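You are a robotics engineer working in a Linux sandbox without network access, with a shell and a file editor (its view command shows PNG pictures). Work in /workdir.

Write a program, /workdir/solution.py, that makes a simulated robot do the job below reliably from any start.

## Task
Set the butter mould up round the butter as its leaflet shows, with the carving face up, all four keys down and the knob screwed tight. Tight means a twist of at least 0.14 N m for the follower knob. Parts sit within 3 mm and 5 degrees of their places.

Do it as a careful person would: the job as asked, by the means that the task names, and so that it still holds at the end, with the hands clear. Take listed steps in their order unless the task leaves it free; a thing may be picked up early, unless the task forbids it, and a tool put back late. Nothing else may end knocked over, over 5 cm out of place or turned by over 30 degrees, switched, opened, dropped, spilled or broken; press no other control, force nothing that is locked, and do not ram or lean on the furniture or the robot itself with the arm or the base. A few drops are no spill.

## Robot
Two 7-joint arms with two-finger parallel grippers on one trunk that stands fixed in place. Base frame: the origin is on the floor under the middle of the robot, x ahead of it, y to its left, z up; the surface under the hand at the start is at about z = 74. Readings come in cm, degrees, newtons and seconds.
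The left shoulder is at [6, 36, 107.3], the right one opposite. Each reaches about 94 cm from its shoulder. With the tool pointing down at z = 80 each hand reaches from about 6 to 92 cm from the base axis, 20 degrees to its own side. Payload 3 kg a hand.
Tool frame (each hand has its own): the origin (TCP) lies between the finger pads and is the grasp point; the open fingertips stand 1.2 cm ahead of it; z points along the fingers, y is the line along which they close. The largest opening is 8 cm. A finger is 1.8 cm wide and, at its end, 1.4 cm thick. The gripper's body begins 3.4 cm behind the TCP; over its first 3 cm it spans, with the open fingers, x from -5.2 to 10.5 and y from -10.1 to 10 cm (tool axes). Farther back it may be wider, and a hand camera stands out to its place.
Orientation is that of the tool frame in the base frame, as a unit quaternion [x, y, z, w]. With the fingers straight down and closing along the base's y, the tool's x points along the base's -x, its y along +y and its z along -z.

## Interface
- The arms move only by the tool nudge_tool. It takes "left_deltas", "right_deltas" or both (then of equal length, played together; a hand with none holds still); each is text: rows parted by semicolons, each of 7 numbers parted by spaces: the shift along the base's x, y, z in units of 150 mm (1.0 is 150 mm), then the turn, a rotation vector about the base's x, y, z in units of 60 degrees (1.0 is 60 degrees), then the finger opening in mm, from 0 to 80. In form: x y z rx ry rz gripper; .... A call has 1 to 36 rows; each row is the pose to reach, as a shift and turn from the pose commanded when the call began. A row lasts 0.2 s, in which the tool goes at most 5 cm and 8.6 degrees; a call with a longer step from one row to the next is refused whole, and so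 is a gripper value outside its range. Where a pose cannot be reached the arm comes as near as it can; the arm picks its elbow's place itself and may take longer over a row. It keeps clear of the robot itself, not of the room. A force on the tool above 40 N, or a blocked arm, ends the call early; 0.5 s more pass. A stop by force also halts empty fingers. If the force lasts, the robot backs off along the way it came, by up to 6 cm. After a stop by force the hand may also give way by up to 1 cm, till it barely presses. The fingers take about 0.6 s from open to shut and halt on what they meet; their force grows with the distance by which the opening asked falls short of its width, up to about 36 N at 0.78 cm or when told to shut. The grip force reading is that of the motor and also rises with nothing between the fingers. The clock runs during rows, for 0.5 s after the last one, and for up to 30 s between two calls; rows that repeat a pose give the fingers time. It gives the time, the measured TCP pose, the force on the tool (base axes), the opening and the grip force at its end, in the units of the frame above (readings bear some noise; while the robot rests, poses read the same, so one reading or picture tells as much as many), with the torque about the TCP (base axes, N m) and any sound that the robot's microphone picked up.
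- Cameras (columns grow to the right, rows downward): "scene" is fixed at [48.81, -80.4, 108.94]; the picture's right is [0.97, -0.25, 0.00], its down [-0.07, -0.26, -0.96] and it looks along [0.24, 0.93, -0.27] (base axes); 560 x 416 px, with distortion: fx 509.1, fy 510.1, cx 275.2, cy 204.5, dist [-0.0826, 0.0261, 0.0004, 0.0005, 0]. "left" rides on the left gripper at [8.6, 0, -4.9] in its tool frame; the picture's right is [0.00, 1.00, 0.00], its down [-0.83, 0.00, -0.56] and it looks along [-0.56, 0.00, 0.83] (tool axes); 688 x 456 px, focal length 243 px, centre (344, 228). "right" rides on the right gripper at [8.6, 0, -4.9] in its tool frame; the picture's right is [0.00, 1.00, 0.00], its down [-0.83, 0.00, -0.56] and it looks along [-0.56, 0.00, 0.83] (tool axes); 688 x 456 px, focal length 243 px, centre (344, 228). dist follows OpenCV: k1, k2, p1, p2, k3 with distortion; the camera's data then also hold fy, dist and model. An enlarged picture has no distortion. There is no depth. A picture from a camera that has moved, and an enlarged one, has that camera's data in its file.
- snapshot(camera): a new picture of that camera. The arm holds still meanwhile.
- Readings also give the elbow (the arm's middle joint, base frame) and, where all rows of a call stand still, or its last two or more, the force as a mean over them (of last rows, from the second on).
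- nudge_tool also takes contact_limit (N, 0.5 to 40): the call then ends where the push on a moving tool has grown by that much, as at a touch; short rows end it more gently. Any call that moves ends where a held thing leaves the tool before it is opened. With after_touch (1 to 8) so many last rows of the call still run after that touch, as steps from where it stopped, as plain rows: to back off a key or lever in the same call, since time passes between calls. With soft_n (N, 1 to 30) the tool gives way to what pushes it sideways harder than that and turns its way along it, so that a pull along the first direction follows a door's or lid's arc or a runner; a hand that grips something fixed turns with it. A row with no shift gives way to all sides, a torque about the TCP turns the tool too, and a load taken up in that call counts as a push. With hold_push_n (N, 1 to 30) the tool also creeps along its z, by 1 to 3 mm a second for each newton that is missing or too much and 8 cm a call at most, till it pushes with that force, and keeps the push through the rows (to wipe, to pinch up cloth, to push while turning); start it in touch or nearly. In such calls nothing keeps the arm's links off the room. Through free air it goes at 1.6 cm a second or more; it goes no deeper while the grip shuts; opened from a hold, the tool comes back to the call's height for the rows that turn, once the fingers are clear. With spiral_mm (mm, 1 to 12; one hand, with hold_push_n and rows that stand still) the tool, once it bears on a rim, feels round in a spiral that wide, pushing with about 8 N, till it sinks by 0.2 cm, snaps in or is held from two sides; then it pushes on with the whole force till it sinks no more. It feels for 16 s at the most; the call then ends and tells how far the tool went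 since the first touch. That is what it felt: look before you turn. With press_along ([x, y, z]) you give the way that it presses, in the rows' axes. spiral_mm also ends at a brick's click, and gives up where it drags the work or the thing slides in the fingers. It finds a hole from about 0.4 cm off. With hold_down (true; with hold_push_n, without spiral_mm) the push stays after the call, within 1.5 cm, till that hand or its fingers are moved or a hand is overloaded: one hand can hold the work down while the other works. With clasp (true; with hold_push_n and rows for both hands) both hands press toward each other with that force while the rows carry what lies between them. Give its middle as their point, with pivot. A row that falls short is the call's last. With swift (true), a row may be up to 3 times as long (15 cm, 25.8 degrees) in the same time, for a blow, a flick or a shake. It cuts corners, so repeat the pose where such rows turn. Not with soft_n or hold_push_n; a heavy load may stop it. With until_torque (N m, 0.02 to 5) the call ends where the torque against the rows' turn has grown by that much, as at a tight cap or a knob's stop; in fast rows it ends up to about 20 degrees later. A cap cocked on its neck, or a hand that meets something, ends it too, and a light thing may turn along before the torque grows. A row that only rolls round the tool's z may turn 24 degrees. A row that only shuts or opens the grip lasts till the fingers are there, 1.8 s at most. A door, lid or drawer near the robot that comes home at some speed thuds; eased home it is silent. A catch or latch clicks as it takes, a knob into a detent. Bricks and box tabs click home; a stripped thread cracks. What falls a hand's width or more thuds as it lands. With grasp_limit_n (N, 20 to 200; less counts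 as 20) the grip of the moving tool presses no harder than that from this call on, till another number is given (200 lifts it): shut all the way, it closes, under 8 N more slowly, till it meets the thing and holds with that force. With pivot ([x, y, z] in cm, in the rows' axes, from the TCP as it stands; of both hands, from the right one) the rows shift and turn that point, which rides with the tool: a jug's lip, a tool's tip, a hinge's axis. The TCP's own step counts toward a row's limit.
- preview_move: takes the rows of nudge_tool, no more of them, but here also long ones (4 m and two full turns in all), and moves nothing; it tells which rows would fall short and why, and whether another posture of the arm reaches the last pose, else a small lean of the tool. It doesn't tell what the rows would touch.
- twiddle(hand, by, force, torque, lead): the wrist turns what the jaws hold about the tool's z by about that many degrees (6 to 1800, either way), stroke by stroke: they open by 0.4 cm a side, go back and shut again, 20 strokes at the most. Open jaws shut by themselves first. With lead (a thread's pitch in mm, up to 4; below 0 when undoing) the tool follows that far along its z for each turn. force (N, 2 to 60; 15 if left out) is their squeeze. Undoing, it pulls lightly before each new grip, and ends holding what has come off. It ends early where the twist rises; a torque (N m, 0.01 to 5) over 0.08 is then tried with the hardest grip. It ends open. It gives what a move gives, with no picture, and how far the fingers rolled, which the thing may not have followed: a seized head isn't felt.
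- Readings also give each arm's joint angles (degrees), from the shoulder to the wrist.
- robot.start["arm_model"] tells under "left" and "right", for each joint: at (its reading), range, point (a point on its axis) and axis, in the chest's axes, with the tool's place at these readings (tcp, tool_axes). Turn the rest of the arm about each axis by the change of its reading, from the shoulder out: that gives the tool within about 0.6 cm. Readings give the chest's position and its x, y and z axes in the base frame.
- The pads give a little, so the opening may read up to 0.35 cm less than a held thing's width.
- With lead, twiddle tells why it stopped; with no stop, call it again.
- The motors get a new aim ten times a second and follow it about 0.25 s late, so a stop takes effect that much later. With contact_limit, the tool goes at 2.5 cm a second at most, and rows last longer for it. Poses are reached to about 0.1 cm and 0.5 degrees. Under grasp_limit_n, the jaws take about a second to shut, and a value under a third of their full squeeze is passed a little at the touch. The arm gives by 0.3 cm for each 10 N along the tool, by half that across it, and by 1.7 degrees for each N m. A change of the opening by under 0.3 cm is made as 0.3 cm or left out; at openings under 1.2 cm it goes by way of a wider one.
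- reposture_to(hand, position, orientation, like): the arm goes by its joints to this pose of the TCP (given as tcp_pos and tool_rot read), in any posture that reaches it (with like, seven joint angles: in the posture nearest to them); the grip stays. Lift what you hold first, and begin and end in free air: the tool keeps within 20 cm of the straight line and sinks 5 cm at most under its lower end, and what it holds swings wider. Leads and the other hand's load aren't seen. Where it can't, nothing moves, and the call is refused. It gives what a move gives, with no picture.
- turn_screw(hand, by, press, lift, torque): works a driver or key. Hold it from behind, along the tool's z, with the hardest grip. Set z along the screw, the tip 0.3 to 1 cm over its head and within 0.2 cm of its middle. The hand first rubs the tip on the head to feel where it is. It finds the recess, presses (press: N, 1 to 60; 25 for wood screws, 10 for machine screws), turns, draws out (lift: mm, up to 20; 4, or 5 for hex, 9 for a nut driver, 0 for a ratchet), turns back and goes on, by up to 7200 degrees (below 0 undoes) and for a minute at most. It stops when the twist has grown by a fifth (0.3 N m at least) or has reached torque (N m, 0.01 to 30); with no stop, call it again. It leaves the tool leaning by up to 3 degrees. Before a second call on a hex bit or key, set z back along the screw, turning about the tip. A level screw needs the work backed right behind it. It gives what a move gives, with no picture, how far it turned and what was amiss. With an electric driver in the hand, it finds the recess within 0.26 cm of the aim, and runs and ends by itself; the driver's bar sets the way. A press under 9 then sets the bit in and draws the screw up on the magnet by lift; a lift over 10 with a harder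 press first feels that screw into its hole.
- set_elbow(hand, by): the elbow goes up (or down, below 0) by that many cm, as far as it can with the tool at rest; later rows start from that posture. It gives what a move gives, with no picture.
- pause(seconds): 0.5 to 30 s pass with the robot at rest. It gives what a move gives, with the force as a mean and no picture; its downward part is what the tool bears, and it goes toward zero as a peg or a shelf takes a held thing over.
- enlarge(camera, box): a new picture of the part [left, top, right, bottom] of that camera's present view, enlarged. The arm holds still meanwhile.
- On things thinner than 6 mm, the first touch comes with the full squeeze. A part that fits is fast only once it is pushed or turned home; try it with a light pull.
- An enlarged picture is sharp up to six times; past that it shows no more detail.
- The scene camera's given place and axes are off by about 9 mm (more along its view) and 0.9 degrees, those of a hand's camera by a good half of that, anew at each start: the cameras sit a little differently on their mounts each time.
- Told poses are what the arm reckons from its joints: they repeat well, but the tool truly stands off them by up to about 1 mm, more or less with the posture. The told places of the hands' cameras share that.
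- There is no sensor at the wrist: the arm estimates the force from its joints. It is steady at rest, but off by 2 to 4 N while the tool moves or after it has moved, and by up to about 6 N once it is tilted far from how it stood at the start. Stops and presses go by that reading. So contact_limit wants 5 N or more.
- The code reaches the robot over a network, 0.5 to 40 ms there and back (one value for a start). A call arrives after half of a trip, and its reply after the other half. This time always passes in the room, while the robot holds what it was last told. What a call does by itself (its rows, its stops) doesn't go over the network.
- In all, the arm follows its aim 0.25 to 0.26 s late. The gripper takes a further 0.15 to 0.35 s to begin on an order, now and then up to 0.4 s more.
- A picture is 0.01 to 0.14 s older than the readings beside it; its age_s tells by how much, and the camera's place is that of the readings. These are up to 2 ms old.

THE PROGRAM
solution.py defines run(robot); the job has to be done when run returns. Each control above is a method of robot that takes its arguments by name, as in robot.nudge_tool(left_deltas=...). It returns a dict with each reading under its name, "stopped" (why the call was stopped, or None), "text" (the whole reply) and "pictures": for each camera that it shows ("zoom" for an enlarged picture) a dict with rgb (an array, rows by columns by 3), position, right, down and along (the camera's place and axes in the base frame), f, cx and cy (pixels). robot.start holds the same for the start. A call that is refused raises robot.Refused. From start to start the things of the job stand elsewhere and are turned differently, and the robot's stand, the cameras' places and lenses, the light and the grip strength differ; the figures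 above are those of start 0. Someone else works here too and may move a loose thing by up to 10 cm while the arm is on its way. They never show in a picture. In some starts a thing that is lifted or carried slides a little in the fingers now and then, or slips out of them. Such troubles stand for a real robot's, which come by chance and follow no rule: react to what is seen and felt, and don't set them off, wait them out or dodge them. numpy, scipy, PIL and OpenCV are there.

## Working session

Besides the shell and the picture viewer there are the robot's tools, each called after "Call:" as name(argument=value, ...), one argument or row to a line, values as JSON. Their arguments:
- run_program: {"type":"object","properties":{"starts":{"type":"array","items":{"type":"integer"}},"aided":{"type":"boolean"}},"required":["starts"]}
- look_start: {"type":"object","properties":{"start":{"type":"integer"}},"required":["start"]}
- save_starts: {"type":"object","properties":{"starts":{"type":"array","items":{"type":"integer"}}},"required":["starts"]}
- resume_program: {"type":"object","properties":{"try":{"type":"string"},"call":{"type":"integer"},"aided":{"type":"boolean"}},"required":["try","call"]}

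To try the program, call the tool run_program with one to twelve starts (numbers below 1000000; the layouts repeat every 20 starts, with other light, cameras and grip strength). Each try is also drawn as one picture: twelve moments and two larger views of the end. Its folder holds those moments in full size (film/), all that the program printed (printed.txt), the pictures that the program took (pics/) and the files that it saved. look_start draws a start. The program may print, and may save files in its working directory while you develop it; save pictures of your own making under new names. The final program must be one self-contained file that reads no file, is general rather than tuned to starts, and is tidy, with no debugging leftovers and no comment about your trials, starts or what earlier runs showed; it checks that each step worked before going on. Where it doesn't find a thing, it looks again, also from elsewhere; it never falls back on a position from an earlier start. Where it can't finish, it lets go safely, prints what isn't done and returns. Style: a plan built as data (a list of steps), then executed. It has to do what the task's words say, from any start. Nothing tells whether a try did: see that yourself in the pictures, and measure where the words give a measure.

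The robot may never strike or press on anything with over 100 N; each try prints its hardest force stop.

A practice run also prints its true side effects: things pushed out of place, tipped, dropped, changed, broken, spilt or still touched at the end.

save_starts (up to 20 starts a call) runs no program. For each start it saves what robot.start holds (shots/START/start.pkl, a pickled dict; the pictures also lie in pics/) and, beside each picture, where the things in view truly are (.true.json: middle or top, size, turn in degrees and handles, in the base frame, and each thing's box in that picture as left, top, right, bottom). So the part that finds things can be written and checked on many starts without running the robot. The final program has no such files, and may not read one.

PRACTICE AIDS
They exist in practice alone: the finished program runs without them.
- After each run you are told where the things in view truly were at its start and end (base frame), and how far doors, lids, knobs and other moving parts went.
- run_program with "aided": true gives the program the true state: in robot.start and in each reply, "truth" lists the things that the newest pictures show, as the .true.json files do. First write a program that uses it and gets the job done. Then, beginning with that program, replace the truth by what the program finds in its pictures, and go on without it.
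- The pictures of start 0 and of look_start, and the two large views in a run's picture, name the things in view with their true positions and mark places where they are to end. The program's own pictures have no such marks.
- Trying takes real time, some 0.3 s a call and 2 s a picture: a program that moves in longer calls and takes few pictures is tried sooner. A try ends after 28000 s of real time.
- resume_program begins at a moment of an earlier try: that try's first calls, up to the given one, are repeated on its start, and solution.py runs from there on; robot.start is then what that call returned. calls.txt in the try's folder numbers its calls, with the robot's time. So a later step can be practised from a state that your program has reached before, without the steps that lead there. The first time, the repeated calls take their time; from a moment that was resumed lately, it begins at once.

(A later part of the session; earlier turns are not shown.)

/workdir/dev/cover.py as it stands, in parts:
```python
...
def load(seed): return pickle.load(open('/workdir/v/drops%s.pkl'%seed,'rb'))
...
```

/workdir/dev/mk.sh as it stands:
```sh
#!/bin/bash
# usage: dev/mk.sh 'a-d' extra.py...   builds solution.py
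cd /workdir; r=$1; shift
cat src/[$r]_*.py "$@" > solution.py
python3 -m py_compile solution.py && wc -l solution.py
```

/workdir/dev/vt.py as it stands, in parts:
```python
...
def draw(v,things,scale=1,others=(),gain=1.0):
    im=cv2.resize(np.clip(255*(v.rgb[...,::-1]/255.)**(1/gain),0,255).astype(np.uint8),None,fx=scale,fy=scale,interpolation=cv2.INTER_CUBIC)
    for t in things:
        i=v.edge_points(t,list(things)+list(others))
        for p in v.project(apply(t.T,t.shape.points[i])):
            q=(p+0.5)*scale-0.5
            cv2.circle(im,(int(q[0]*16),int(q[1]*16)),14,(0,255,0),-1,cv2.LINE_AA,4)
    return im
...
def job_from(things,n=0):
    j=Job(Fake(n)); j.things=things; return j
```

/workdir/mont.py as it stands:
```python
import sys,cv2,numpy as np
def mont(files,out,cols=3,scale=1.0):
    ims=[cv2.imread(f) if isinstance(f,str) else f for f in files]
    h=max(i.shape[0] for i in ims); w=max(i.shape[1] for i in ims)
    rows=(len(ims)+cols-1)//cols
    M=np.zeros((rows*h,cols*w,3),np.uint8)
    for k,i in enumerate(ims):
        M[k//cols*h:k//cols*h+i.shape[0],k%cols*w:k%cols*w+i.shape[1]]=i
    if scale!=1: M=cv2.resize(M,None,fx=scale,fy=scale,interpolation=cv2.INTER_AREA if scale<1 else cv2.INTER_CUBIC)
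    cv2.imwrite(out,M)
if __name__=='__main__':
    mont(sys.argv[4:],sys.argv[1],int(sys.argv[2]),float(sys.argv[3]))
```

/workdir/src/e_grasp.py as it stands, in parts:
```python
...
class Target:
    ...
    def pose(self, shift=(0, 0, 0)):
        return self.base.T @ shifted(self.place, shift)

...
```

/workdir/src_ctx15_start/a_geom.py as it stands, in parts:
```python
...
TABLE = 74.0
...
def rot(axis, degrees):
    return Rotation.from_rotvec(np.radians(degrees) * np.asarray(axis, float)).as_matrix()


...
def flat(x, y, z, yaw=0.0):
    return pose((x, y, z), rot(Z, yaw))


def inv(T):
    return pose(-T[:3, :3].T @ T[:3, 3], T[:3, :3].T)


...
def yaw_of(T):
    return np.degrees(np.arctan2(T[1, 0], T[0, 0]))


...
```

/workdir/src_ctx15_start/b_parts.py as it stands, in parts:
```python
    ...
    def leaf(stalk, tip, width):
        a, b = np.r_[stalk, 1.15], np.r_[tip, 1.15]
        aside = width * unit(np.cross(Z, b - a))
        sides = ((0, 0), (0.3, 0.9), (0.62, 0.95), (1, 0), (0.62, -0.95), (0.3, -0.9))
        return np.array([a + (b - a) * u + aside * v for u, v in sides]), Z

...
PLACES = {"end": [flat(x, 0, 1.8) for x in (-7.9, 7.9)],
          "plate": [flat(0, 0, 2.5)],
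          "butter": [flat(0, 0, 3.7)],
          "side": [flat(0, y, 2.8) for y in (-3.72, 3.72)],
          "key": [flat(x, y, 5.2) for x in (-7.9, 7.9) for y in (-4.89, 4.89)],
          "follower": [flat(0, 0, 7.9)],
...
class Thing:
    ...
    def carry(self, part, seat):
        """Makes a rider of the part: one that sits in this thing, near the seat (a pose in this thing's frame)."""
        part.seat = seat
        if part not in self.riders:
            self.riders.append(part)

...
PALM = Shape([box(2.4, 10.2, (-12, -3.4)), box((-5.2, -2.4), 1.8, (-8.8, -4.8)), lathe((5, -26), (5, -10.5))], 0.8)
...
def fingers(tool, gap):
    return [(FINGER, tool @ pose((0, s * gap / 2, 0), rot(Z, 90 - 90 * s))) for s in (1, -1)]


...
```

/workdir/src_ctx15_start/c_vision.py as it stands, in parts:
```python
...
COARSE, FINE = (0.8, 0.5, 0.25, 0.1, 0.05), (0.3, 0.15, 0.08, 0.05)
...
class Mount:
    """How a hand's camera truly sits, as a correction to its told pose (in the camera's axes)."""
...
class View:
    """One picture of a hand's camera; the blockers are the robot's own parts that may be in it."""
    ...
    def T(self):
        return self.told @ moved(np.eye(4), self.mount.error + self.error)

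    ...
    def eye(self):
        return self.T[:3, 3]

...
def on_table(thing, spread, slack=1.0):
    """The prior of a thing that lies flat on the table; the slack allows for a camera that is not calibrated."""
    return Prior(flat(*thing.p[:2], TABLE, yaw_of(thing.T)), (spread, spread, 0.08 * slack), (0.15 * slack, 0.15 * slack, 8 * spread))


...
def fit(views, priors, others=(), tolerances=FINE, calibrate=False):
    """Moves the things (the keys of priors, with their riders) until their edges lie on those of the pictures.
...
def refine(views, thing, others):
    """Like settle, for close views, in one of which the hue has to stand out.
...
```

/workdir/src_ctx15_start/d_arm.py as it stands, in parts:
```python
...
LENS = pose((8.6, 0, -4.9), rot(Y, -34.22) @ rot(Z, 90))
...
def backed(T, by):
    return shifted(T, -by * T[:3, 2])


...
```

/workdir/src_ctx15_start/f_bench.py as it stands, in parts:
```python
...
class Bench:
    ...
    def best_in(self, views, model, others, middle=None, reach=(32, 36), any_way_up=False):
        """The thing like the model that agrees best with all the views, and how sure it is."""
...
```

View /workdir/runs/083_start313/film.png

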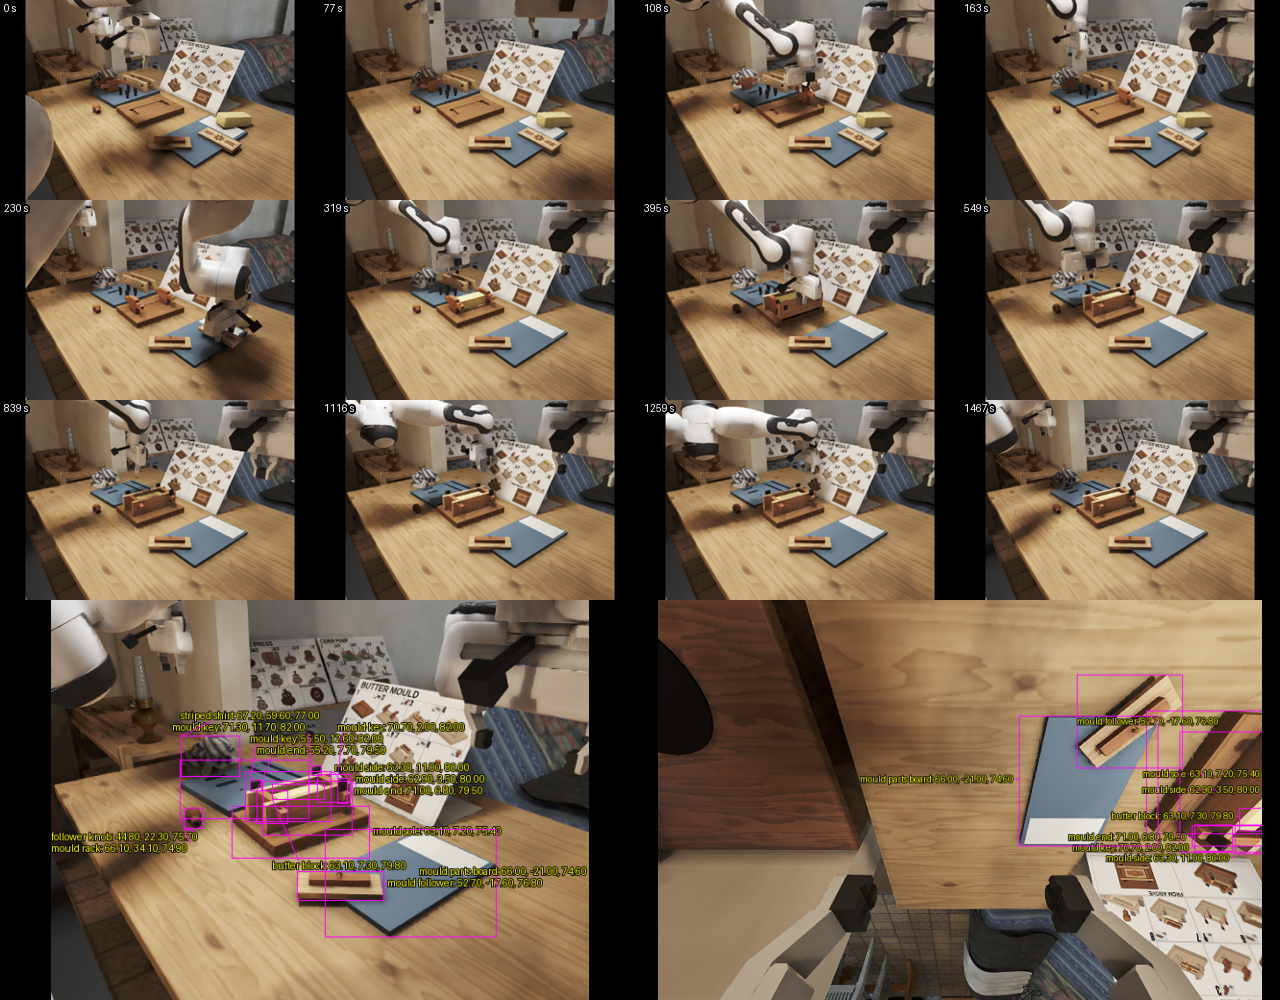

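View /workdir/runs/083_start316/film.png

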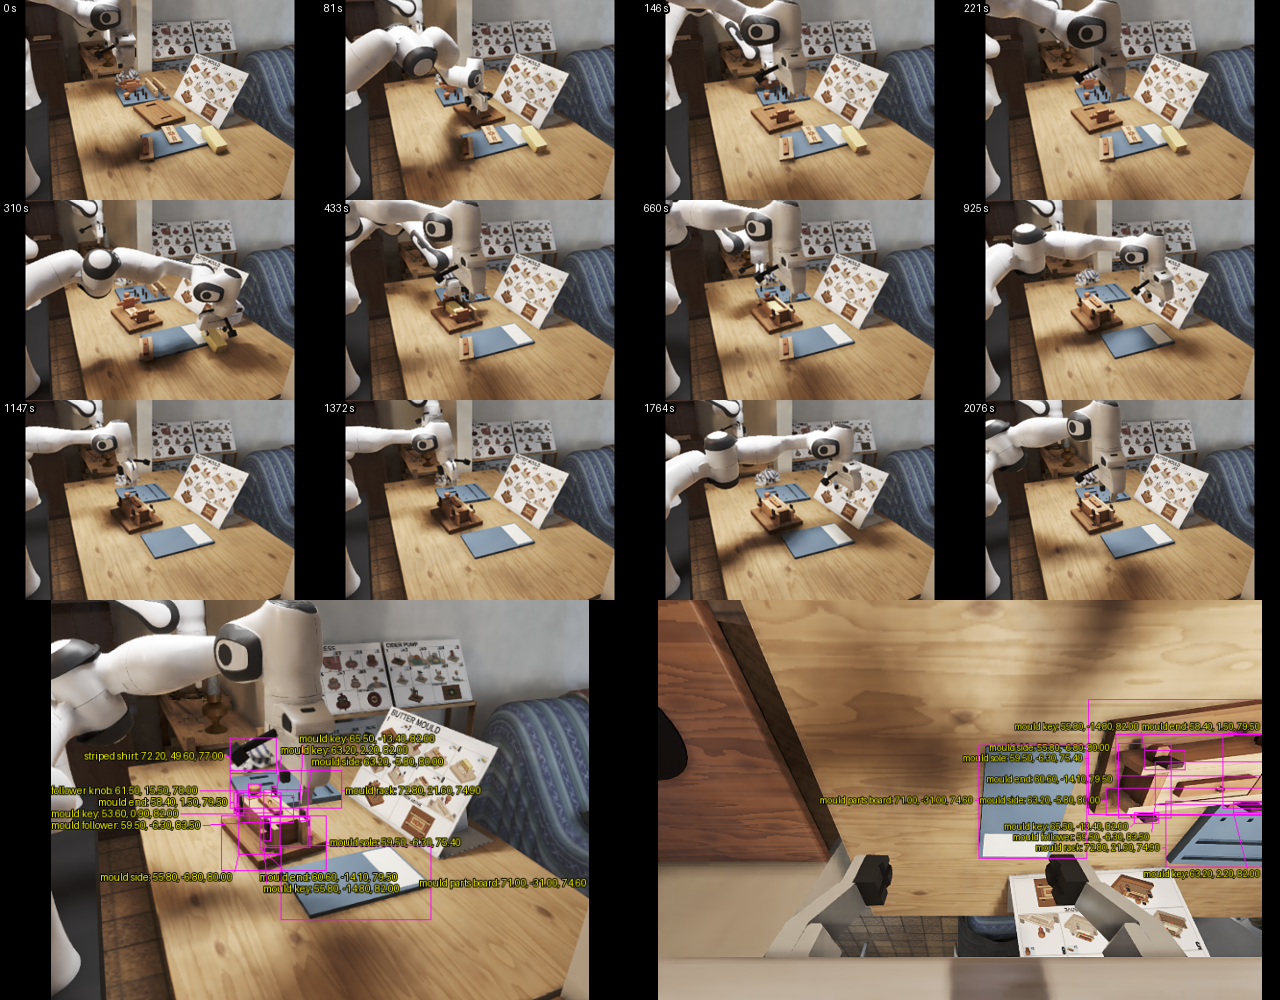

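```bash
cd /workdir; cp solution.py v/sol_083.py; cat dev/hooks.py; cat dev/vt.py; cat dev/show.py; ls runs/083_start313/pics | tail -80 | tr '\n' ' '
```

```text
# ======== dev hooks
import pickle, time, functools, traceback, copy
np.set_printoptions(precision=2,suppress=True,linewidth=200)
KIND={'mould sole':'sole','mould end':'end','mould side':'side','mould key':'key','carved print plate':'plate','butter block':'butter','mould follower':'follower','follower knob':'knob','mould rack':'rack','mould parts board':'board','mould leaflet':'leaflet'}
_f=open('log.txt','w'); _p=open('log.pkl','wb'); G={'job':None,'n':0,'depth':0,'calls':0,'truth':None,'view':None}
def log(*a): print(' '*G['depth'],*a,file=_f,flush=True)
def fmt(a):
    if isinstance(a,Thing): return '%s@%s/%.0f/t%.0f'%(a.kind,a.centre,yaw_of(a.T),tilt_of(a.T))
    if isinstance(a,Hand): return a.name
    if isinstance(a,Grasp): return 'G(p%s z%s y%s w%.1f r%d o%s)'%(a.T[:3,3],a.T[:3,2],a.T[:3,1],a.width,a.roll,a.opening)
    if isinstance(a,View): return 'v%d'%a.n
    if isinstance(a,(float,np.floating)): return '%.2f'%a
    if isinstance(a,np.ndarray): return str(a[:3,3] if a.shape==(4,4) else a)
    if isinstance(a,(list,tuple)): return '['+','.join(map(fmt,a[:3]))+']'
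    if isinstance(a,(str,int,bool,np.bool_)) or a is None: return str(a)
    return '.'
def trace(cls,name,pre=False,post=None):
    f=getattr(cls,name)
    @functools.wraps(f)
    def g(self,*a,**k):
        if pre: log('>',name,*map(fmt,a),'call',G['calls'],'t',G['job'].hands[0].readings['t']); G['depth']+=1
        t0=time.process_time()
        try: r=f(self,*a,**k)
        except Trouble as e:
            if not getattr(e,'seen',0): log('!!',name,e); e.seen=1
            raise
        finally: G['depth']-=pre
        dt=time.process_time()-t0
        if post: log(name,post(self,a,r),'(%.0fs)'%dt if dt>3 else '')
        return r
    setattr(cls,name,g)
def vs_truth(t):
    c=[np.array(x['centre']) for x in (G['truth'] or []) if KIND.get(x['name'])==t.kind]
    return 'true%+s'%(min(c,key=lambda q:size(q-t.centre))-t.centre) if c else ''
_fit=fit
def fit(views,priors,others=(),*a,**k):
    before={t:t.T for t in priors}; r=_fit(views,priors,others,*a,**k); G['support']=r; G['step']={t:step_between(before[t],t.T) for t in priors}; return r
def sup(): return ' '.join('%s %.0f/%.0f'%(t.kind[:3],*s) for t,s in G['support'].items() if s[1]>0)
def flush_view():
    if G['view']:
        d=G['view']; d['after']=[(t.kind,t.T) for t in G['job'].things]; pickle.dump(d,_p); _p.flush(); G['view']=None
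_view=Hand.view
def view(self,other,points=None):
    flush_view(); aim=self.aim; v=_view(self,other,points); G['aimerr']=step_between(aim,self.aim); v.n=G['n']; G['n']+=1
    G['view']=dict(tag=v.n,hand=self.name,told=v.told,f=v.f,middle=v.middle,rgb=cv2.imencode('.png',v.rgb)[1],tool=self.tool,gap=self.gap,otool=other.tool,ogap=other.gap,mount=self.mount.error.copy(),before=[(t.kind,t.T) for t in G['job'].things],truth=G['truth'],held=self.held and G['job'].things.index(self.held))
    return v
Hand.view=view
_take=Hand.take_in
def take_in(self,reply):
    if not reply: return _take(self,reply)
    flush_view(); r=_take(self,reply); n=self.name
    extra=[l.replace('the force on the tool changed by as much as was asked','touch').split('; the commanded')[0][:200] for l in r['text'].split('\n') if not l.startswith(('left_','right_','t:','chest','left joints','right joints','stops so far','fingers rolled','strokes'))]
    extra=[e for e in extra if not e.startswith('stops')]
    if extra or G.get('verbose'): log('   *',n,self.tool[:3,3],'F',r[n+'_ft_force'],'gap',self.gap,r[n+'_grip_force'],extra)
    return r
Hand.take_in=take_in
class Spy:
    def __init__(s,r): s.r=r; s.start=r.start; s.Refused=r.Refused
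    def __getattr__(s,name):
        def call(**k):
            G['calls']+=1; G['last']=name; r=getattr(s.r,name)(**k)
            if r.get('truth'): G['truth']=r['truth']
            return r
        return call
_init=Job.__init__
def init(self,robot): G['job']=self; _init(self,robot)
Job.__init__=init
for n in("hang_on_tenons","slide_home","fit_part","survey","bring_sole_near","relocate","draw_nearer","drag","pass_on","put_down","screw_down","recover","inspect","stand_clear"):
    if hasattr(Job,n): trace(Job,n,True)
trace(Job,'best_in',post=lambda s,a,r:'%s %.2f %s'%(a[1].kind,r[0],fmt(r[1])))
trace(Job,'calibrate',post=lambda s,a,r:'%s %s %s'%(a[0].name,a[0].mount.error,sup()))
trace(Job,'confirm',post=lambda s,a,r:'%s %s %s step%s %s %s'%(fmt(a[0]),r,fmt(a[1]),list(G['step'].values())[0],sup(),vs_truth(a[1])))
trace(Job,'measure_hold',post=lambda s,a,r:'%s tcp%s lean%s %s %s'%(fmt(a[1]),inv(a[0].hold)[:3,3],inv(a[0].hold)[:3,2],sup(),vs_truth(a[0].held)))
_bring=Job.target
def target(s,k,n): G['target']=_bring(s,k,n); return G['target']
Job.target=target
def off(s,part):
    t=G['target']; return step_between(t.place,turned_like(inv(t.base.T)@part.T,t.place))
trace(Job,'measure',post=lambda s,a,r:'off%s F%s ae%s'%(off(s,a[0].held),a[0].force,G['aimerr'][:3]))
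trace(Job,'choose_pick',post=lambda s,a,r:'%s %s J%s'%(fmt(a[0]),fmt(r),r[0] and np.array(r[0].posture(r[1].tool(a[0].T)))))
trace(Job,'examine',post=lambda s,a,r:'%s %s %s %s'%(fmt(r),fmt(a[0]),sup(),vs_truth(a[0])))
trace(Job,"press_down",True,post=lambda s,a,r:fmt(r))
trace(Job,'free_slide',post=lambda s,a,r:fmt(r))
trace(Job,'misfit',post=lambda s,a,r:'%s %.2f %s %s %s'%(fmt(a[0]),r,list(G['step'].values())[0],sup(),vs_truth(a[1])))
_gg=Hand.grip_gently; _sq=Hand.squeeze
def sq(s,o,*a):
    F=_sq(s,o,*a); G['soft'].append('%.2f>%.2f/%.1f'%(o,s.gap,np.mean(F))); return F
Hand.squeeze=sq
def gg(s,w,st):
    G['soft']=[]
    try: _gg(s,w,st)
    finally:
        a=G['soft']; G['soft']=None
        log('closings %.0fN n%d'%(st,len(a)),*a[::-1])
Hand.grip_gently=gg
_grip=Hand.grip
def grip(s,o,**k):
    _grip(s,o,**k)
    if G.get('soft') is None: log('grip %s %.2f gap %.2f N %.1f'%(s.name,s.opening,s.gap,s.grip_force))
Hand.grip=grip
#trace(Hand,'grip',post=lambda s,a,r:'%s %.2f gap %.2f N %.1f'%(s.name,s.opening,s.gap,s.readings[s.name+'_grip_force']))
_run=run
def run(robot):
    try: _run(Spy(robot))
    except Exception as e:
        log(traceback.format_exc()); print('EXC',repr(e)[:200])
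    flush_view(); log('end, calls',G['calls'],'cpu %.0f'%time.process_time())
import sys,pickle,time,glob
sys.path.insert(0,'/workdir')
for f in sorted(glob.glob('/workdir/src/[a-g]_*.py')): exec(compile(open(f).read(),f,'exec'))
from mont import mont
np.set_printoptions(precision=3,suppress=True,linewidth=170)
KIND={'mould sole':'sole','mould end':'end','mould side':'side','mould key':'key','carved print plate':'plate','butter block':'butter','mould follower':'follower','follower knob':'knob','mould rack':'rack','mould parts board':'board','mould leaflet':'leaflet'}
TR=pickle.load(open('/workdir/truths.pkl','rb'))
def true_things(lst):
    out=[]
    for t in lst:
        if t['name'] in KIND:
            c=t['centre']; out.append(Thing(KIND[t['name']],flat(c[0],c[1],c[2]-t['size'][2]/2,t['yaw'])))
            out[-1].tilt=t['tilt']
    return out
def draw(v,things,scale=1,others=(),gain=1.0):
    im=cv2.resize(np.clip(255*(v.rgb[...,::-1]/255.)**(1/gain),0,255).astype(np.uint8),None,fx=scale,fy=scale,interpolation=cv2.INTER_CUBIC)
    for t in things:
        i=v.edge_points(t,list(things)+list(others))
        for p in v.project(apply(t.T,t.shape.points[i])):
            q=(p+0.5)*scale-0.5
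            cv2.circle(im,(int(q[0]*16),int(q[1]*16)),14,(0,255,0),-1,cv2.LINE_AA,4)
    return im
def load_views(path,mounts):
    out=[]
    for l in pickle.load(open(path,'rb')):
        h=l['cam']
        if h=='scene': continue
        v=View(l['pic'],mounts[h],fingers(pose(*l['poses'][h]),l['gaps'][h])); v.tag=l['tag']; v.hand=h; v.log=l; out.append(v)
    return out

def start_views(s):
    d=pickle.load(open(f'/workdir/shots/{s}/start.pkl','rb'))
    return [View(d['pictures'][h],Mount(),fingers(pose(d[h+'_tcp_pos'],Rotation.from_quat(d[h+'_tool_rot']).as_matrix()),8)) for h in('left','right')]

def load_log(path,mounts=None):
    mounts=mounts or {'left':Mount(),'right':Mount()}
    out=[]
    for l in pickle.load(open(path,'rb')):
        T=l['told']; pic=dict(right=T[:3,0],down=T[:3,1],along=T[:3,2],position=T[:3,3],f=l['f'],cx=l['middle'][0]+0.5,cy=l['middle'][1]+0.5,rgb=l['rgb'])
        v=View(pic,mounts[l['hand']],fingers(l['tool'],l['gap'])+[(PALM,backed(l['tool'],0.3))]+gripper(l['otool'],l['ogap'])); v.tag=l['tag']; v.hand=l['hand']; v.log=l; out.append(v)
    return out

def load_run(run,which=None):
    """views of a dev run: v.before / v.after are lists of Things"""
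    path=glob.glob('/workdir/runs/%s*/log.pkl'%run)[0]; out={}
    with open(path,'rb') as f:
        while True:
            try: l=pickle.load(f)
            except EOFError: break
            if which is not None and l['tag'] not in which: continue
            T=l['told']; m=Mount(); m.error=l['mount']; m.known=bool(np.any(m.error))
            pic=dict(right=T[:3,0],down=T[:3,1],along=T[:3,2],position=T[:3,3],f=l['f'],cx=l['middle'][0]+0.5,cy=l['middle'][1]+0.5,rgb=cv2.imdecode(l['rgb'],1))
            v=View(pic,m,fingers(l['tool'],l['gap'])+[(PALM,backed(l['tool'],0.3))]+gripper(l['otool'],l['ogap'])); v.log=l; v.n=l['tag']
            v.before=[Thing(k,T) for k,T in l['before']]; v.after=[Thing(k,T) for k,T in l['after']]; out[l['tag']]=v
    return out

class Fake:
    def __init__(s,n=0): s.start=pickle.load(open(f'/workdir/shots/{n}/start.pkl','rb'))
def job_from(things,n=0):
    j=Job(Fake(n)); j.things=things; return j
# usage: show.py RUN n[b|r][:x0,y0,x1,y1] ...  -> v/show.png  (b: before, r: raw)
exec(open('/workdir/dev/vt.py').read())
import re
specs=[re.match(r'(\d+)([br]?)(?::(.*))?',a).groups() for a in sys.argv[2:]]
vs=load_run(sys.argv[1],[int(s[0]) for s in specs]); ims=[]
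for n,m,box_ in specs:
    v=vs[int(n)]; th=[] if m=='r' else v.before if m=='b' else v.after
    sc=1
    if box_: b=[int(x) for x in box_.split(',')]; sc=min(688/(b[2]-b[0]),456/(b[3]-b[1]))
    im=draw(v,th,sc)
    if box_: im=im[int(b[1]*sc):int(b[3]*sc),int(b[0]*sc):int(b[2]*sc)]
    c=np.zeros((456,688,3),np.uint8); im=im[:456,:688]; c[:im.shape[0],:im.shape[1]]=im
    cv2.putText(c,n+m,(5,20),0,0.7,(0,255,255),2); ims.append(c)
while len(ims)%2 and len(ims)>1: ims.append(0*ims[0])
cv2.imwrite('/workdir/v/show.png',np.vstack([np.hstack(ims[i:i+2]) for i in range(0,len(ims),2)]))
485_left.json 485_left.png 487_left.json 487_left.png 490_zoom.json 490_zoom.png 492_zoom.json 492_zoom.png 495_left.json 495_left.png 496_right.json 496_right.png 499_left.json 499_left.png 501_left.json 501_left.png 504_zoom.json 504_zoom.png 506_zoom.json 506_zoom.png 512_zoom.json 512_zoom.png 514_zoom.json 514_zoom.png 516_zoom.json 516_zoom.png 518_zoom.json 518_zoom.png 520_left.json 520_left.png 522_left.json 522_left.png 526_zoom.json 526_zoom.png 528_zoom.json 528_zoom.png 533_zoom.json 533_zoom.png 535_zoom.json 535_zoom.png 537_zoom.json 537_zoom.png 539_zoom.json 539_zoom.png 545_zoom.json 545_zoom.png 547_zoom.json 547_zoom.png 549_zoom.json 549_zoom.png 551_zoom.json 551_zoom.png 558_zoom.json 558_zoom.png 560_zoom.json 560_zoom.png 562_zoom.json 562_zoom.png 564_zoom.json 564_zoom.png 566_left.json 566_left.png 568_left.json 568_left.png 570_zoom.json 570_zoom.png 572_zoom.json 572_zoom.png 576_left.json 576_left.png 577_right.json 577_right.png 580_left.json 580_left.png 582_left.json 582_left.png 584_zoom.json 584_zoom.png 586_zoom.json 586_zoom.png 
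```

```bash
cd /workdir; cat mont.py | head -20; awk 'NR>=370 && NR<=536 {printf "%s %s %s | ", $1,$2,substr($4,1,3)}' runs/083_start313/calls.txt; echo; ls runs/083_start313/pics/*.png | sed 's/.*\///; s/.png//' | awk -F_ '$1>=380' | tr '\n' ' '
```

```text
import sys,cv2,numpy as np
def mont(files,out,cols=3,scale=1.0):
    ims=[cv2.imread(f) if isinstance(f,str) else f for f in files]
    h=max(i.shape[0] for i in ims); w=max(i.shape[1] for i in ims)
    rows=(len(ims)+cols-1)//cols
    M=np.zeros((rows*h,cols*w,3),np.uint8)
    for k,i in enumerate(ims):
        M[k//cols*h:k//cols*h+i.shape[0],k%cols*w:k%cols*w+i.shape[1]]=i
    if scale!=1: M=cv2.resize(M,None,fx=scale,fy=scale,interpolation=cv2.INTER_AREA if scale<1 else cv2.INTER_CUBIC)
    cv2.imwrite(out,M)
if __name__=='__main__':
    mont(sys.argv[4:],sys.argv[1],int(sys.argv[2]),float(sys.argv[3]))
370 806.6 nud | 371 809.9 nud | 372 809.9 enl | 373 814.0 nud | 374 814.0 enl | 375 819.3 nud | 376 819.3 sna | 377 822.6 nud | 378 822.7 sna | 379 825.8 nud | 380 825.8 enl | 381 829.3 nud | 382 829.4 enl | 383 839.4 nud | 384 839.4 sna | 385 842.9 nud | 386 842.9 sna | 387 876.5 nud | 388 876.5 enl | 389 879.8 nud | 390 879.8 enl | 391 889.0 nud | 392 891.7 nud | 393 891.7 sna | 394 891.7 sna | 395 897.7 nud | 396 899.8 nud | 397 899.8 sna | 398 903.4 nud | 399 903.4 sna | 400 936.7 nud | 401 936.7 enl | 402 940.1 nud | 403 940.1 enl | 404 952.7 nud | 405 954.5 nud | 406 958.0 nud | 407 961.3 nud | 408 961.3 enl | 409 965.4 nud | 410 965.4 enl | 411 971.2 nud | 412 971.2 enl | 413 974.5 nud | 414 974.6 enl | 415 983.5 nud | 416 983.5 sna | 417 987.0 nud | 418 987.0 sna | 419 1017.3 nud | 420 1017.3 enl | 421 1020.6 nud | 422 1020.6 enl | 423 1028.5 nud | 424 1030.4 nud | 425 1030.4 sna | 426 1030.4 sna | 427 1036.7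 nud | 428 1038.8 nud | 429 1038.8 sna | 430 1042.3 nud | 431 1042.3 sna | 432 1071.0 nud | 433 1071.0 enl | 434 1074.4 nud | 435 1074.4 enl | 436 1081.2 nud | 437 1081.2 sna | 438 1084.8 nud | 439 1084.8 sna | 440 1115.6 nud | 441 1115.6 enl | 442 1119.0 nud | 443 1119.0 enl | 444 1128.1 nud | 445 1130.0 nud | 446 1130.0 sna | 447 1130.1 sna | 448 1136.3 nud | 449 1139.1 nud | 450 1139.1 sna | 451 1143.5 nud | 452 1143.5 sna | 453 1175.6 nud | 454 1175.6 enl | 455 1179.7 nud | 456 1179.7 enl | 457 1190.0 nud | 458 1192.0 nud | 459 1197.1 nud | 460 1197.8 nud | 461 1201.1 nud | 462 1201.1 enl | 463 1205.2 nud | 464 1205.2 enl | 465 1211.0 nud | 466 1211.0 enl | 467 1214.4 nud | 468 1214.4 enl | 469 1221.6 nud | 470 1221.6 sna | 471 1225.2 nud | 472 1225.2 sna | 473 1258.7 nud | 474 1259.4 nud | 475 1259.5 enl | 476 1262.8 nud | 477 1262.8 enl | 478 1271.2 nud | 479 1273.1 nud | 480 1276.7 nud | 481 1279.2 nud | 482 1279.2 enl | 483 1282.6 nud | 484 1282.7 enl | 485 1288.3 nud | 486 1288.3 enl | 487 1291.7 nud | 488 1291.7 enl | 489 1298.5 nud | 490 1300.2 nud | 491 1303.8 nud | 492 1306.3 nud | 493 1307.0 nud | 494 1307.0 enl | 495 1310.4 nud | 496 1310.4 enl | 497 1316.0 nud | 498 1316.0 enl | 499 1319.3 nud | 500 1319.4 enl | 501 1326.7 nud | 502 1328.4 nud | 503 1332.0 nud | 504 1335.2 nud | 505 1336.7 nud | 506 1336.7 enl | 507 1340.1 nud | 508 1340.1 enl | 509 1345.7 nud | 510 1345.8 enl | 511 1349.1 nud | 512 1349.1 enl | 513 1356.8 nud | 514 1356.8 sna | 515 1360.3 nud | 516 1360.3 sna | 517 1392.7 nud | 518 1392.7 enl | 519 1396.2 nud | 520 1396.2 enl | 521 1404.4 nud | 522 1406.3 nud | 523 1406.4 sna | 524 1406.4 sna | 525 1411.9 nud | 526 1414.2 nud | 527 1414.2 sna | 528 1417.8 nud | 529 1417.8 sna | 530 1449.1 nud | 531 1449.1 enl | 532 1452.5 nud | 533 1452.5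 enl | 534 1462.0 nud | 535 1463.7 nud | 536 1467.3 nud | 
381_zoom 384_left 385_right 388_left 390_left 393_zoom 395_zoom 397_left 399_left 402_zoom 404_zoom 415_zoom 417_zoom 419_left 421_left 423_zoom 425_zoom 428_left 430_left 432_zoom 434_zoom 438_left 439_right 442_left 444_left 447_zoom 449_zoom 454_zoom 456_zoom 458_zoom 460_zoom 462_left 465_left 467_zoom 469_zoom 472_left 473_right 476_left 479_left 481_zoom 483_zoom 485_left 487_left 490_zoom 492_zoom 495_left 496_right 499_left 501_left 504_zoom 506_zoom 512_zoom 514_zoom 516_zoom 518_zoom 520_left 522_left 526_zoom 528_zoom 533_zoom 535_zoom 537_zoom 539_zoom 545_zoom 547_zoom 549_zoom 551_zoom 558_zoom 560_zoom 562_zoom 564_zoom 566_left 568_left 570_zoom 572_zoom 576_left 577_right 580_left 582_left 584_zoom 586_zoom 
```

```bash
cd /workdir; P=runs/083_start313/pics; python3 mont.py v/a.png 3 0.75 $P/397_left.png $P/402_zoom.png $P/404_zoom.png $P/415_zoom.png $P/417_zoom.png $P/423_zoom.png $P/425_zoom.png $P/432_zoom.png $P/434_zoom.png $P/447_zoom.png $P/449_zoom.png $P/454_zoom.png;  python3 mont.py v/b.png 3 0.75 $P/456_zoom.png $P/467_zoom.png $P/469_zoom.png $P/481_zoom.png $P/490_zoom.png $P/504_zoom.png $P/512_zoom.png $P/526_zoom.png $P/533_zoom.png $P/570_zoom.png $P/584_zoom.png $P/586_zoom.png; dev/mk.sh a-h dev/hooks.py
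```

```text
2170 solution.py
```

View /workdir/v/a.png

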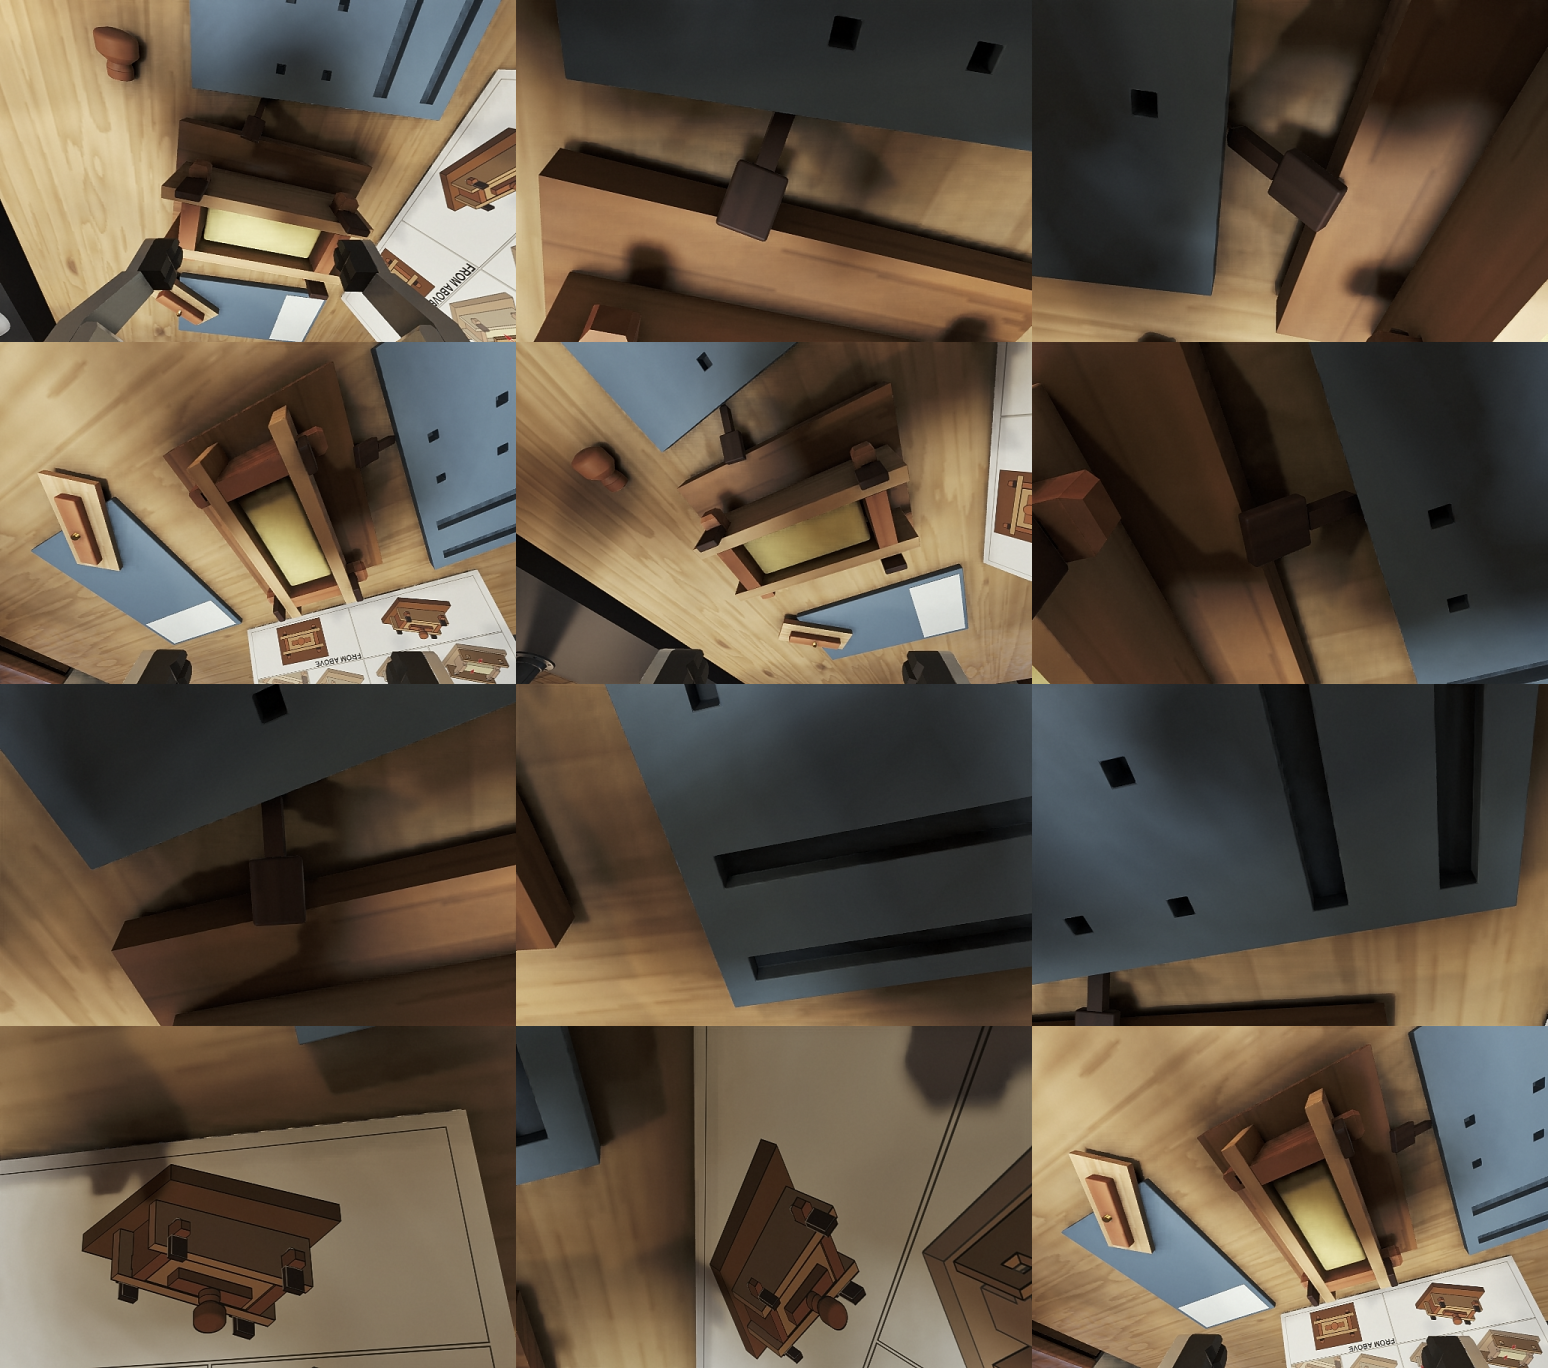

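View /workdir/v/b.png

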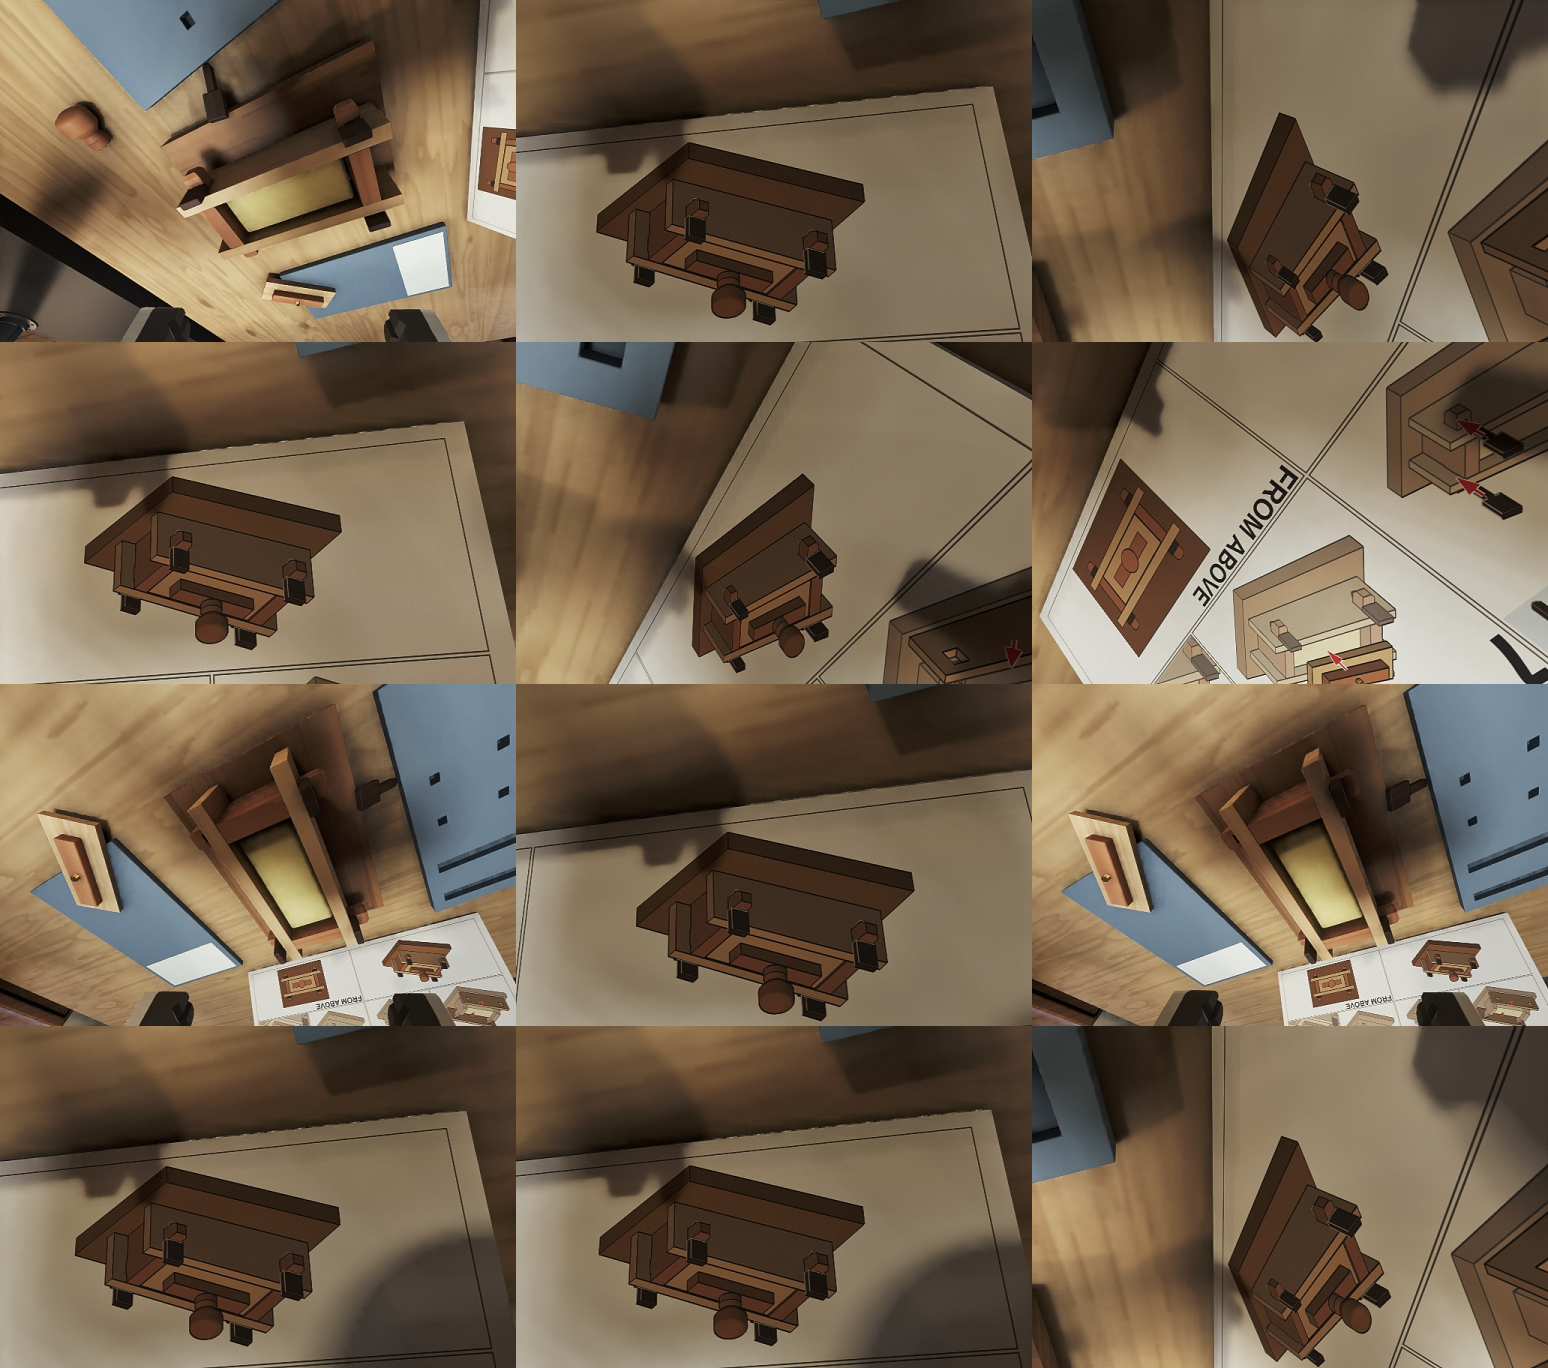

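```bash
cd /workdir; export OMP_NUM_THREADS=1 OPENBLAS_NUM_THREADS=1; cat runs/083_start313/pics/402_zoom.json; echo; cat > v/c313.py <<'E'
exec(open('/workdir/dev/vt.py').read())
import json
mounts={'left':Mount(),'right':Mount()}
def pic(run,n,hand='left'):
    f=glob.glob('/workdir/runs/%s/pics/%03d_*.png'%(run,n))[0]; d=json.load(open(f[:-3]+'json')); d['rgb']=cv2.imread(f)[...,::-1].copy()
    if 'right' in f.split('/')[-1]: hand='right'
    v=View(d,mounts[hand],[]); tool=v.told@inv(LENS); v.blockers=fingers(tool,8)+[(PALM,backed(tool,.3))]; v.n=n; return v
def scene313():
    sole=Thing('sole',flat(63.1,7.2,TABLE,-3)); 
    for k in ('end','plate','butter','side','key'):
        for P in PLACES[k]:
            if k=='key' and P[0,3]<0 and P[1,3]<0: continue
            sole.carry(Thing(k,sole.T@P),P)
    rest=[Thing('rack',flat(66.1,34.1,TABLE,-86)),Thing('board',flat(66,-21,TABLE,-90)),Thing('follower',flat(52.7,-17.6,75.2,-41)),Thing('knob',pose((44.8,20,75.5),rot(X,-85)))]
    return [sole]+sole.riders+rest
if __name__=='__main__':
    th=scene313(); sole=th[0]; rack=th[-4]
    vs=[pic('083_start313',n) for n in (397,399,415,417,428,430,402,404)]
    fit(vs,{t:on_table(t,0.05) for t in (sole,rack)},th,(1.2,)+COARSE,calibrate=True); mounts['left'].known=True
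    print(mounts['left'].error,sole.p,rack.p)
    ov=[pic('083_start313',n) for n in (438,472)]
    j=job_from(th); s,leaf=j.best_in(ov+vs[2:4],Thing('leaflet',np.eye(4)),th); print('leaflet',s,leaf.p,yaw_of(leaf.T))
    pickle.dump((mounts['left'].error,sole.T,rack.T,leaf.T),open('/workdir/v/c313.pkl','wb'))
    key=Thing('key',flat(60,19,TABLE)); th+= [leaf,key]
    t=time.time(); s,f=j.best_in(vs[:2],key,th[:-1],key.centre,(16,16)); print('flat',s,f.centre,f.T[:3,2],time.time()-t)
    t=time.time(); s,f=j.best_in(vs[:2],key,th[:-1],key.centre,(16,16),any_way_up=True); print('askew',s,f.centre,f.T[:3,2],time.time()-t)
    key.T=f.T; s=refine(vs[-2:],key,th); print('refined',s,key.centre,key.T[:3,:3].T)
    mont([draw(v,[key,sole,rack],others=th) for v in (vs[0],vs[2],vs[6],vs[7])],'/workdir/v/a.png',2)
E
python3 v/c313.py
```

```text
{"position": [58.33, 27.47, 92.72], "right": [0.9756, 0.2194, 0.0023], "down": [0.1659, -0.7442, 0.6471], "along": [0.1437, -0.6309, -0.7624], "f": 592.8, "cx": 329.4, "cy": 356.0, "age_s": 0.129}
[ 0.051 -0.162  0.451 -0.039 -0.352 -0.293] [63.11   7.265 74.016] [66.122 34.144 73.978]
leaflet 0.8580206709047444 [84.99   8.005 74.089] -93.16377080941629
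flat 0.6572178402172062 [60.282 18.925 75.497] [-0.197 -0.972  0.132] 2.444751501083374
askew 0.8278375403987993 [60.253 18.808 75.996] [-0.167 -0.803  0.572] 27.279839515686035
refined 0.8965914507334707 [60.275 18.83  75.847] [[ 0.985 -0.154  0.084]
 [ 0.02   0.579  0.815]
 [-0.174 -0.801  0.573]]
```

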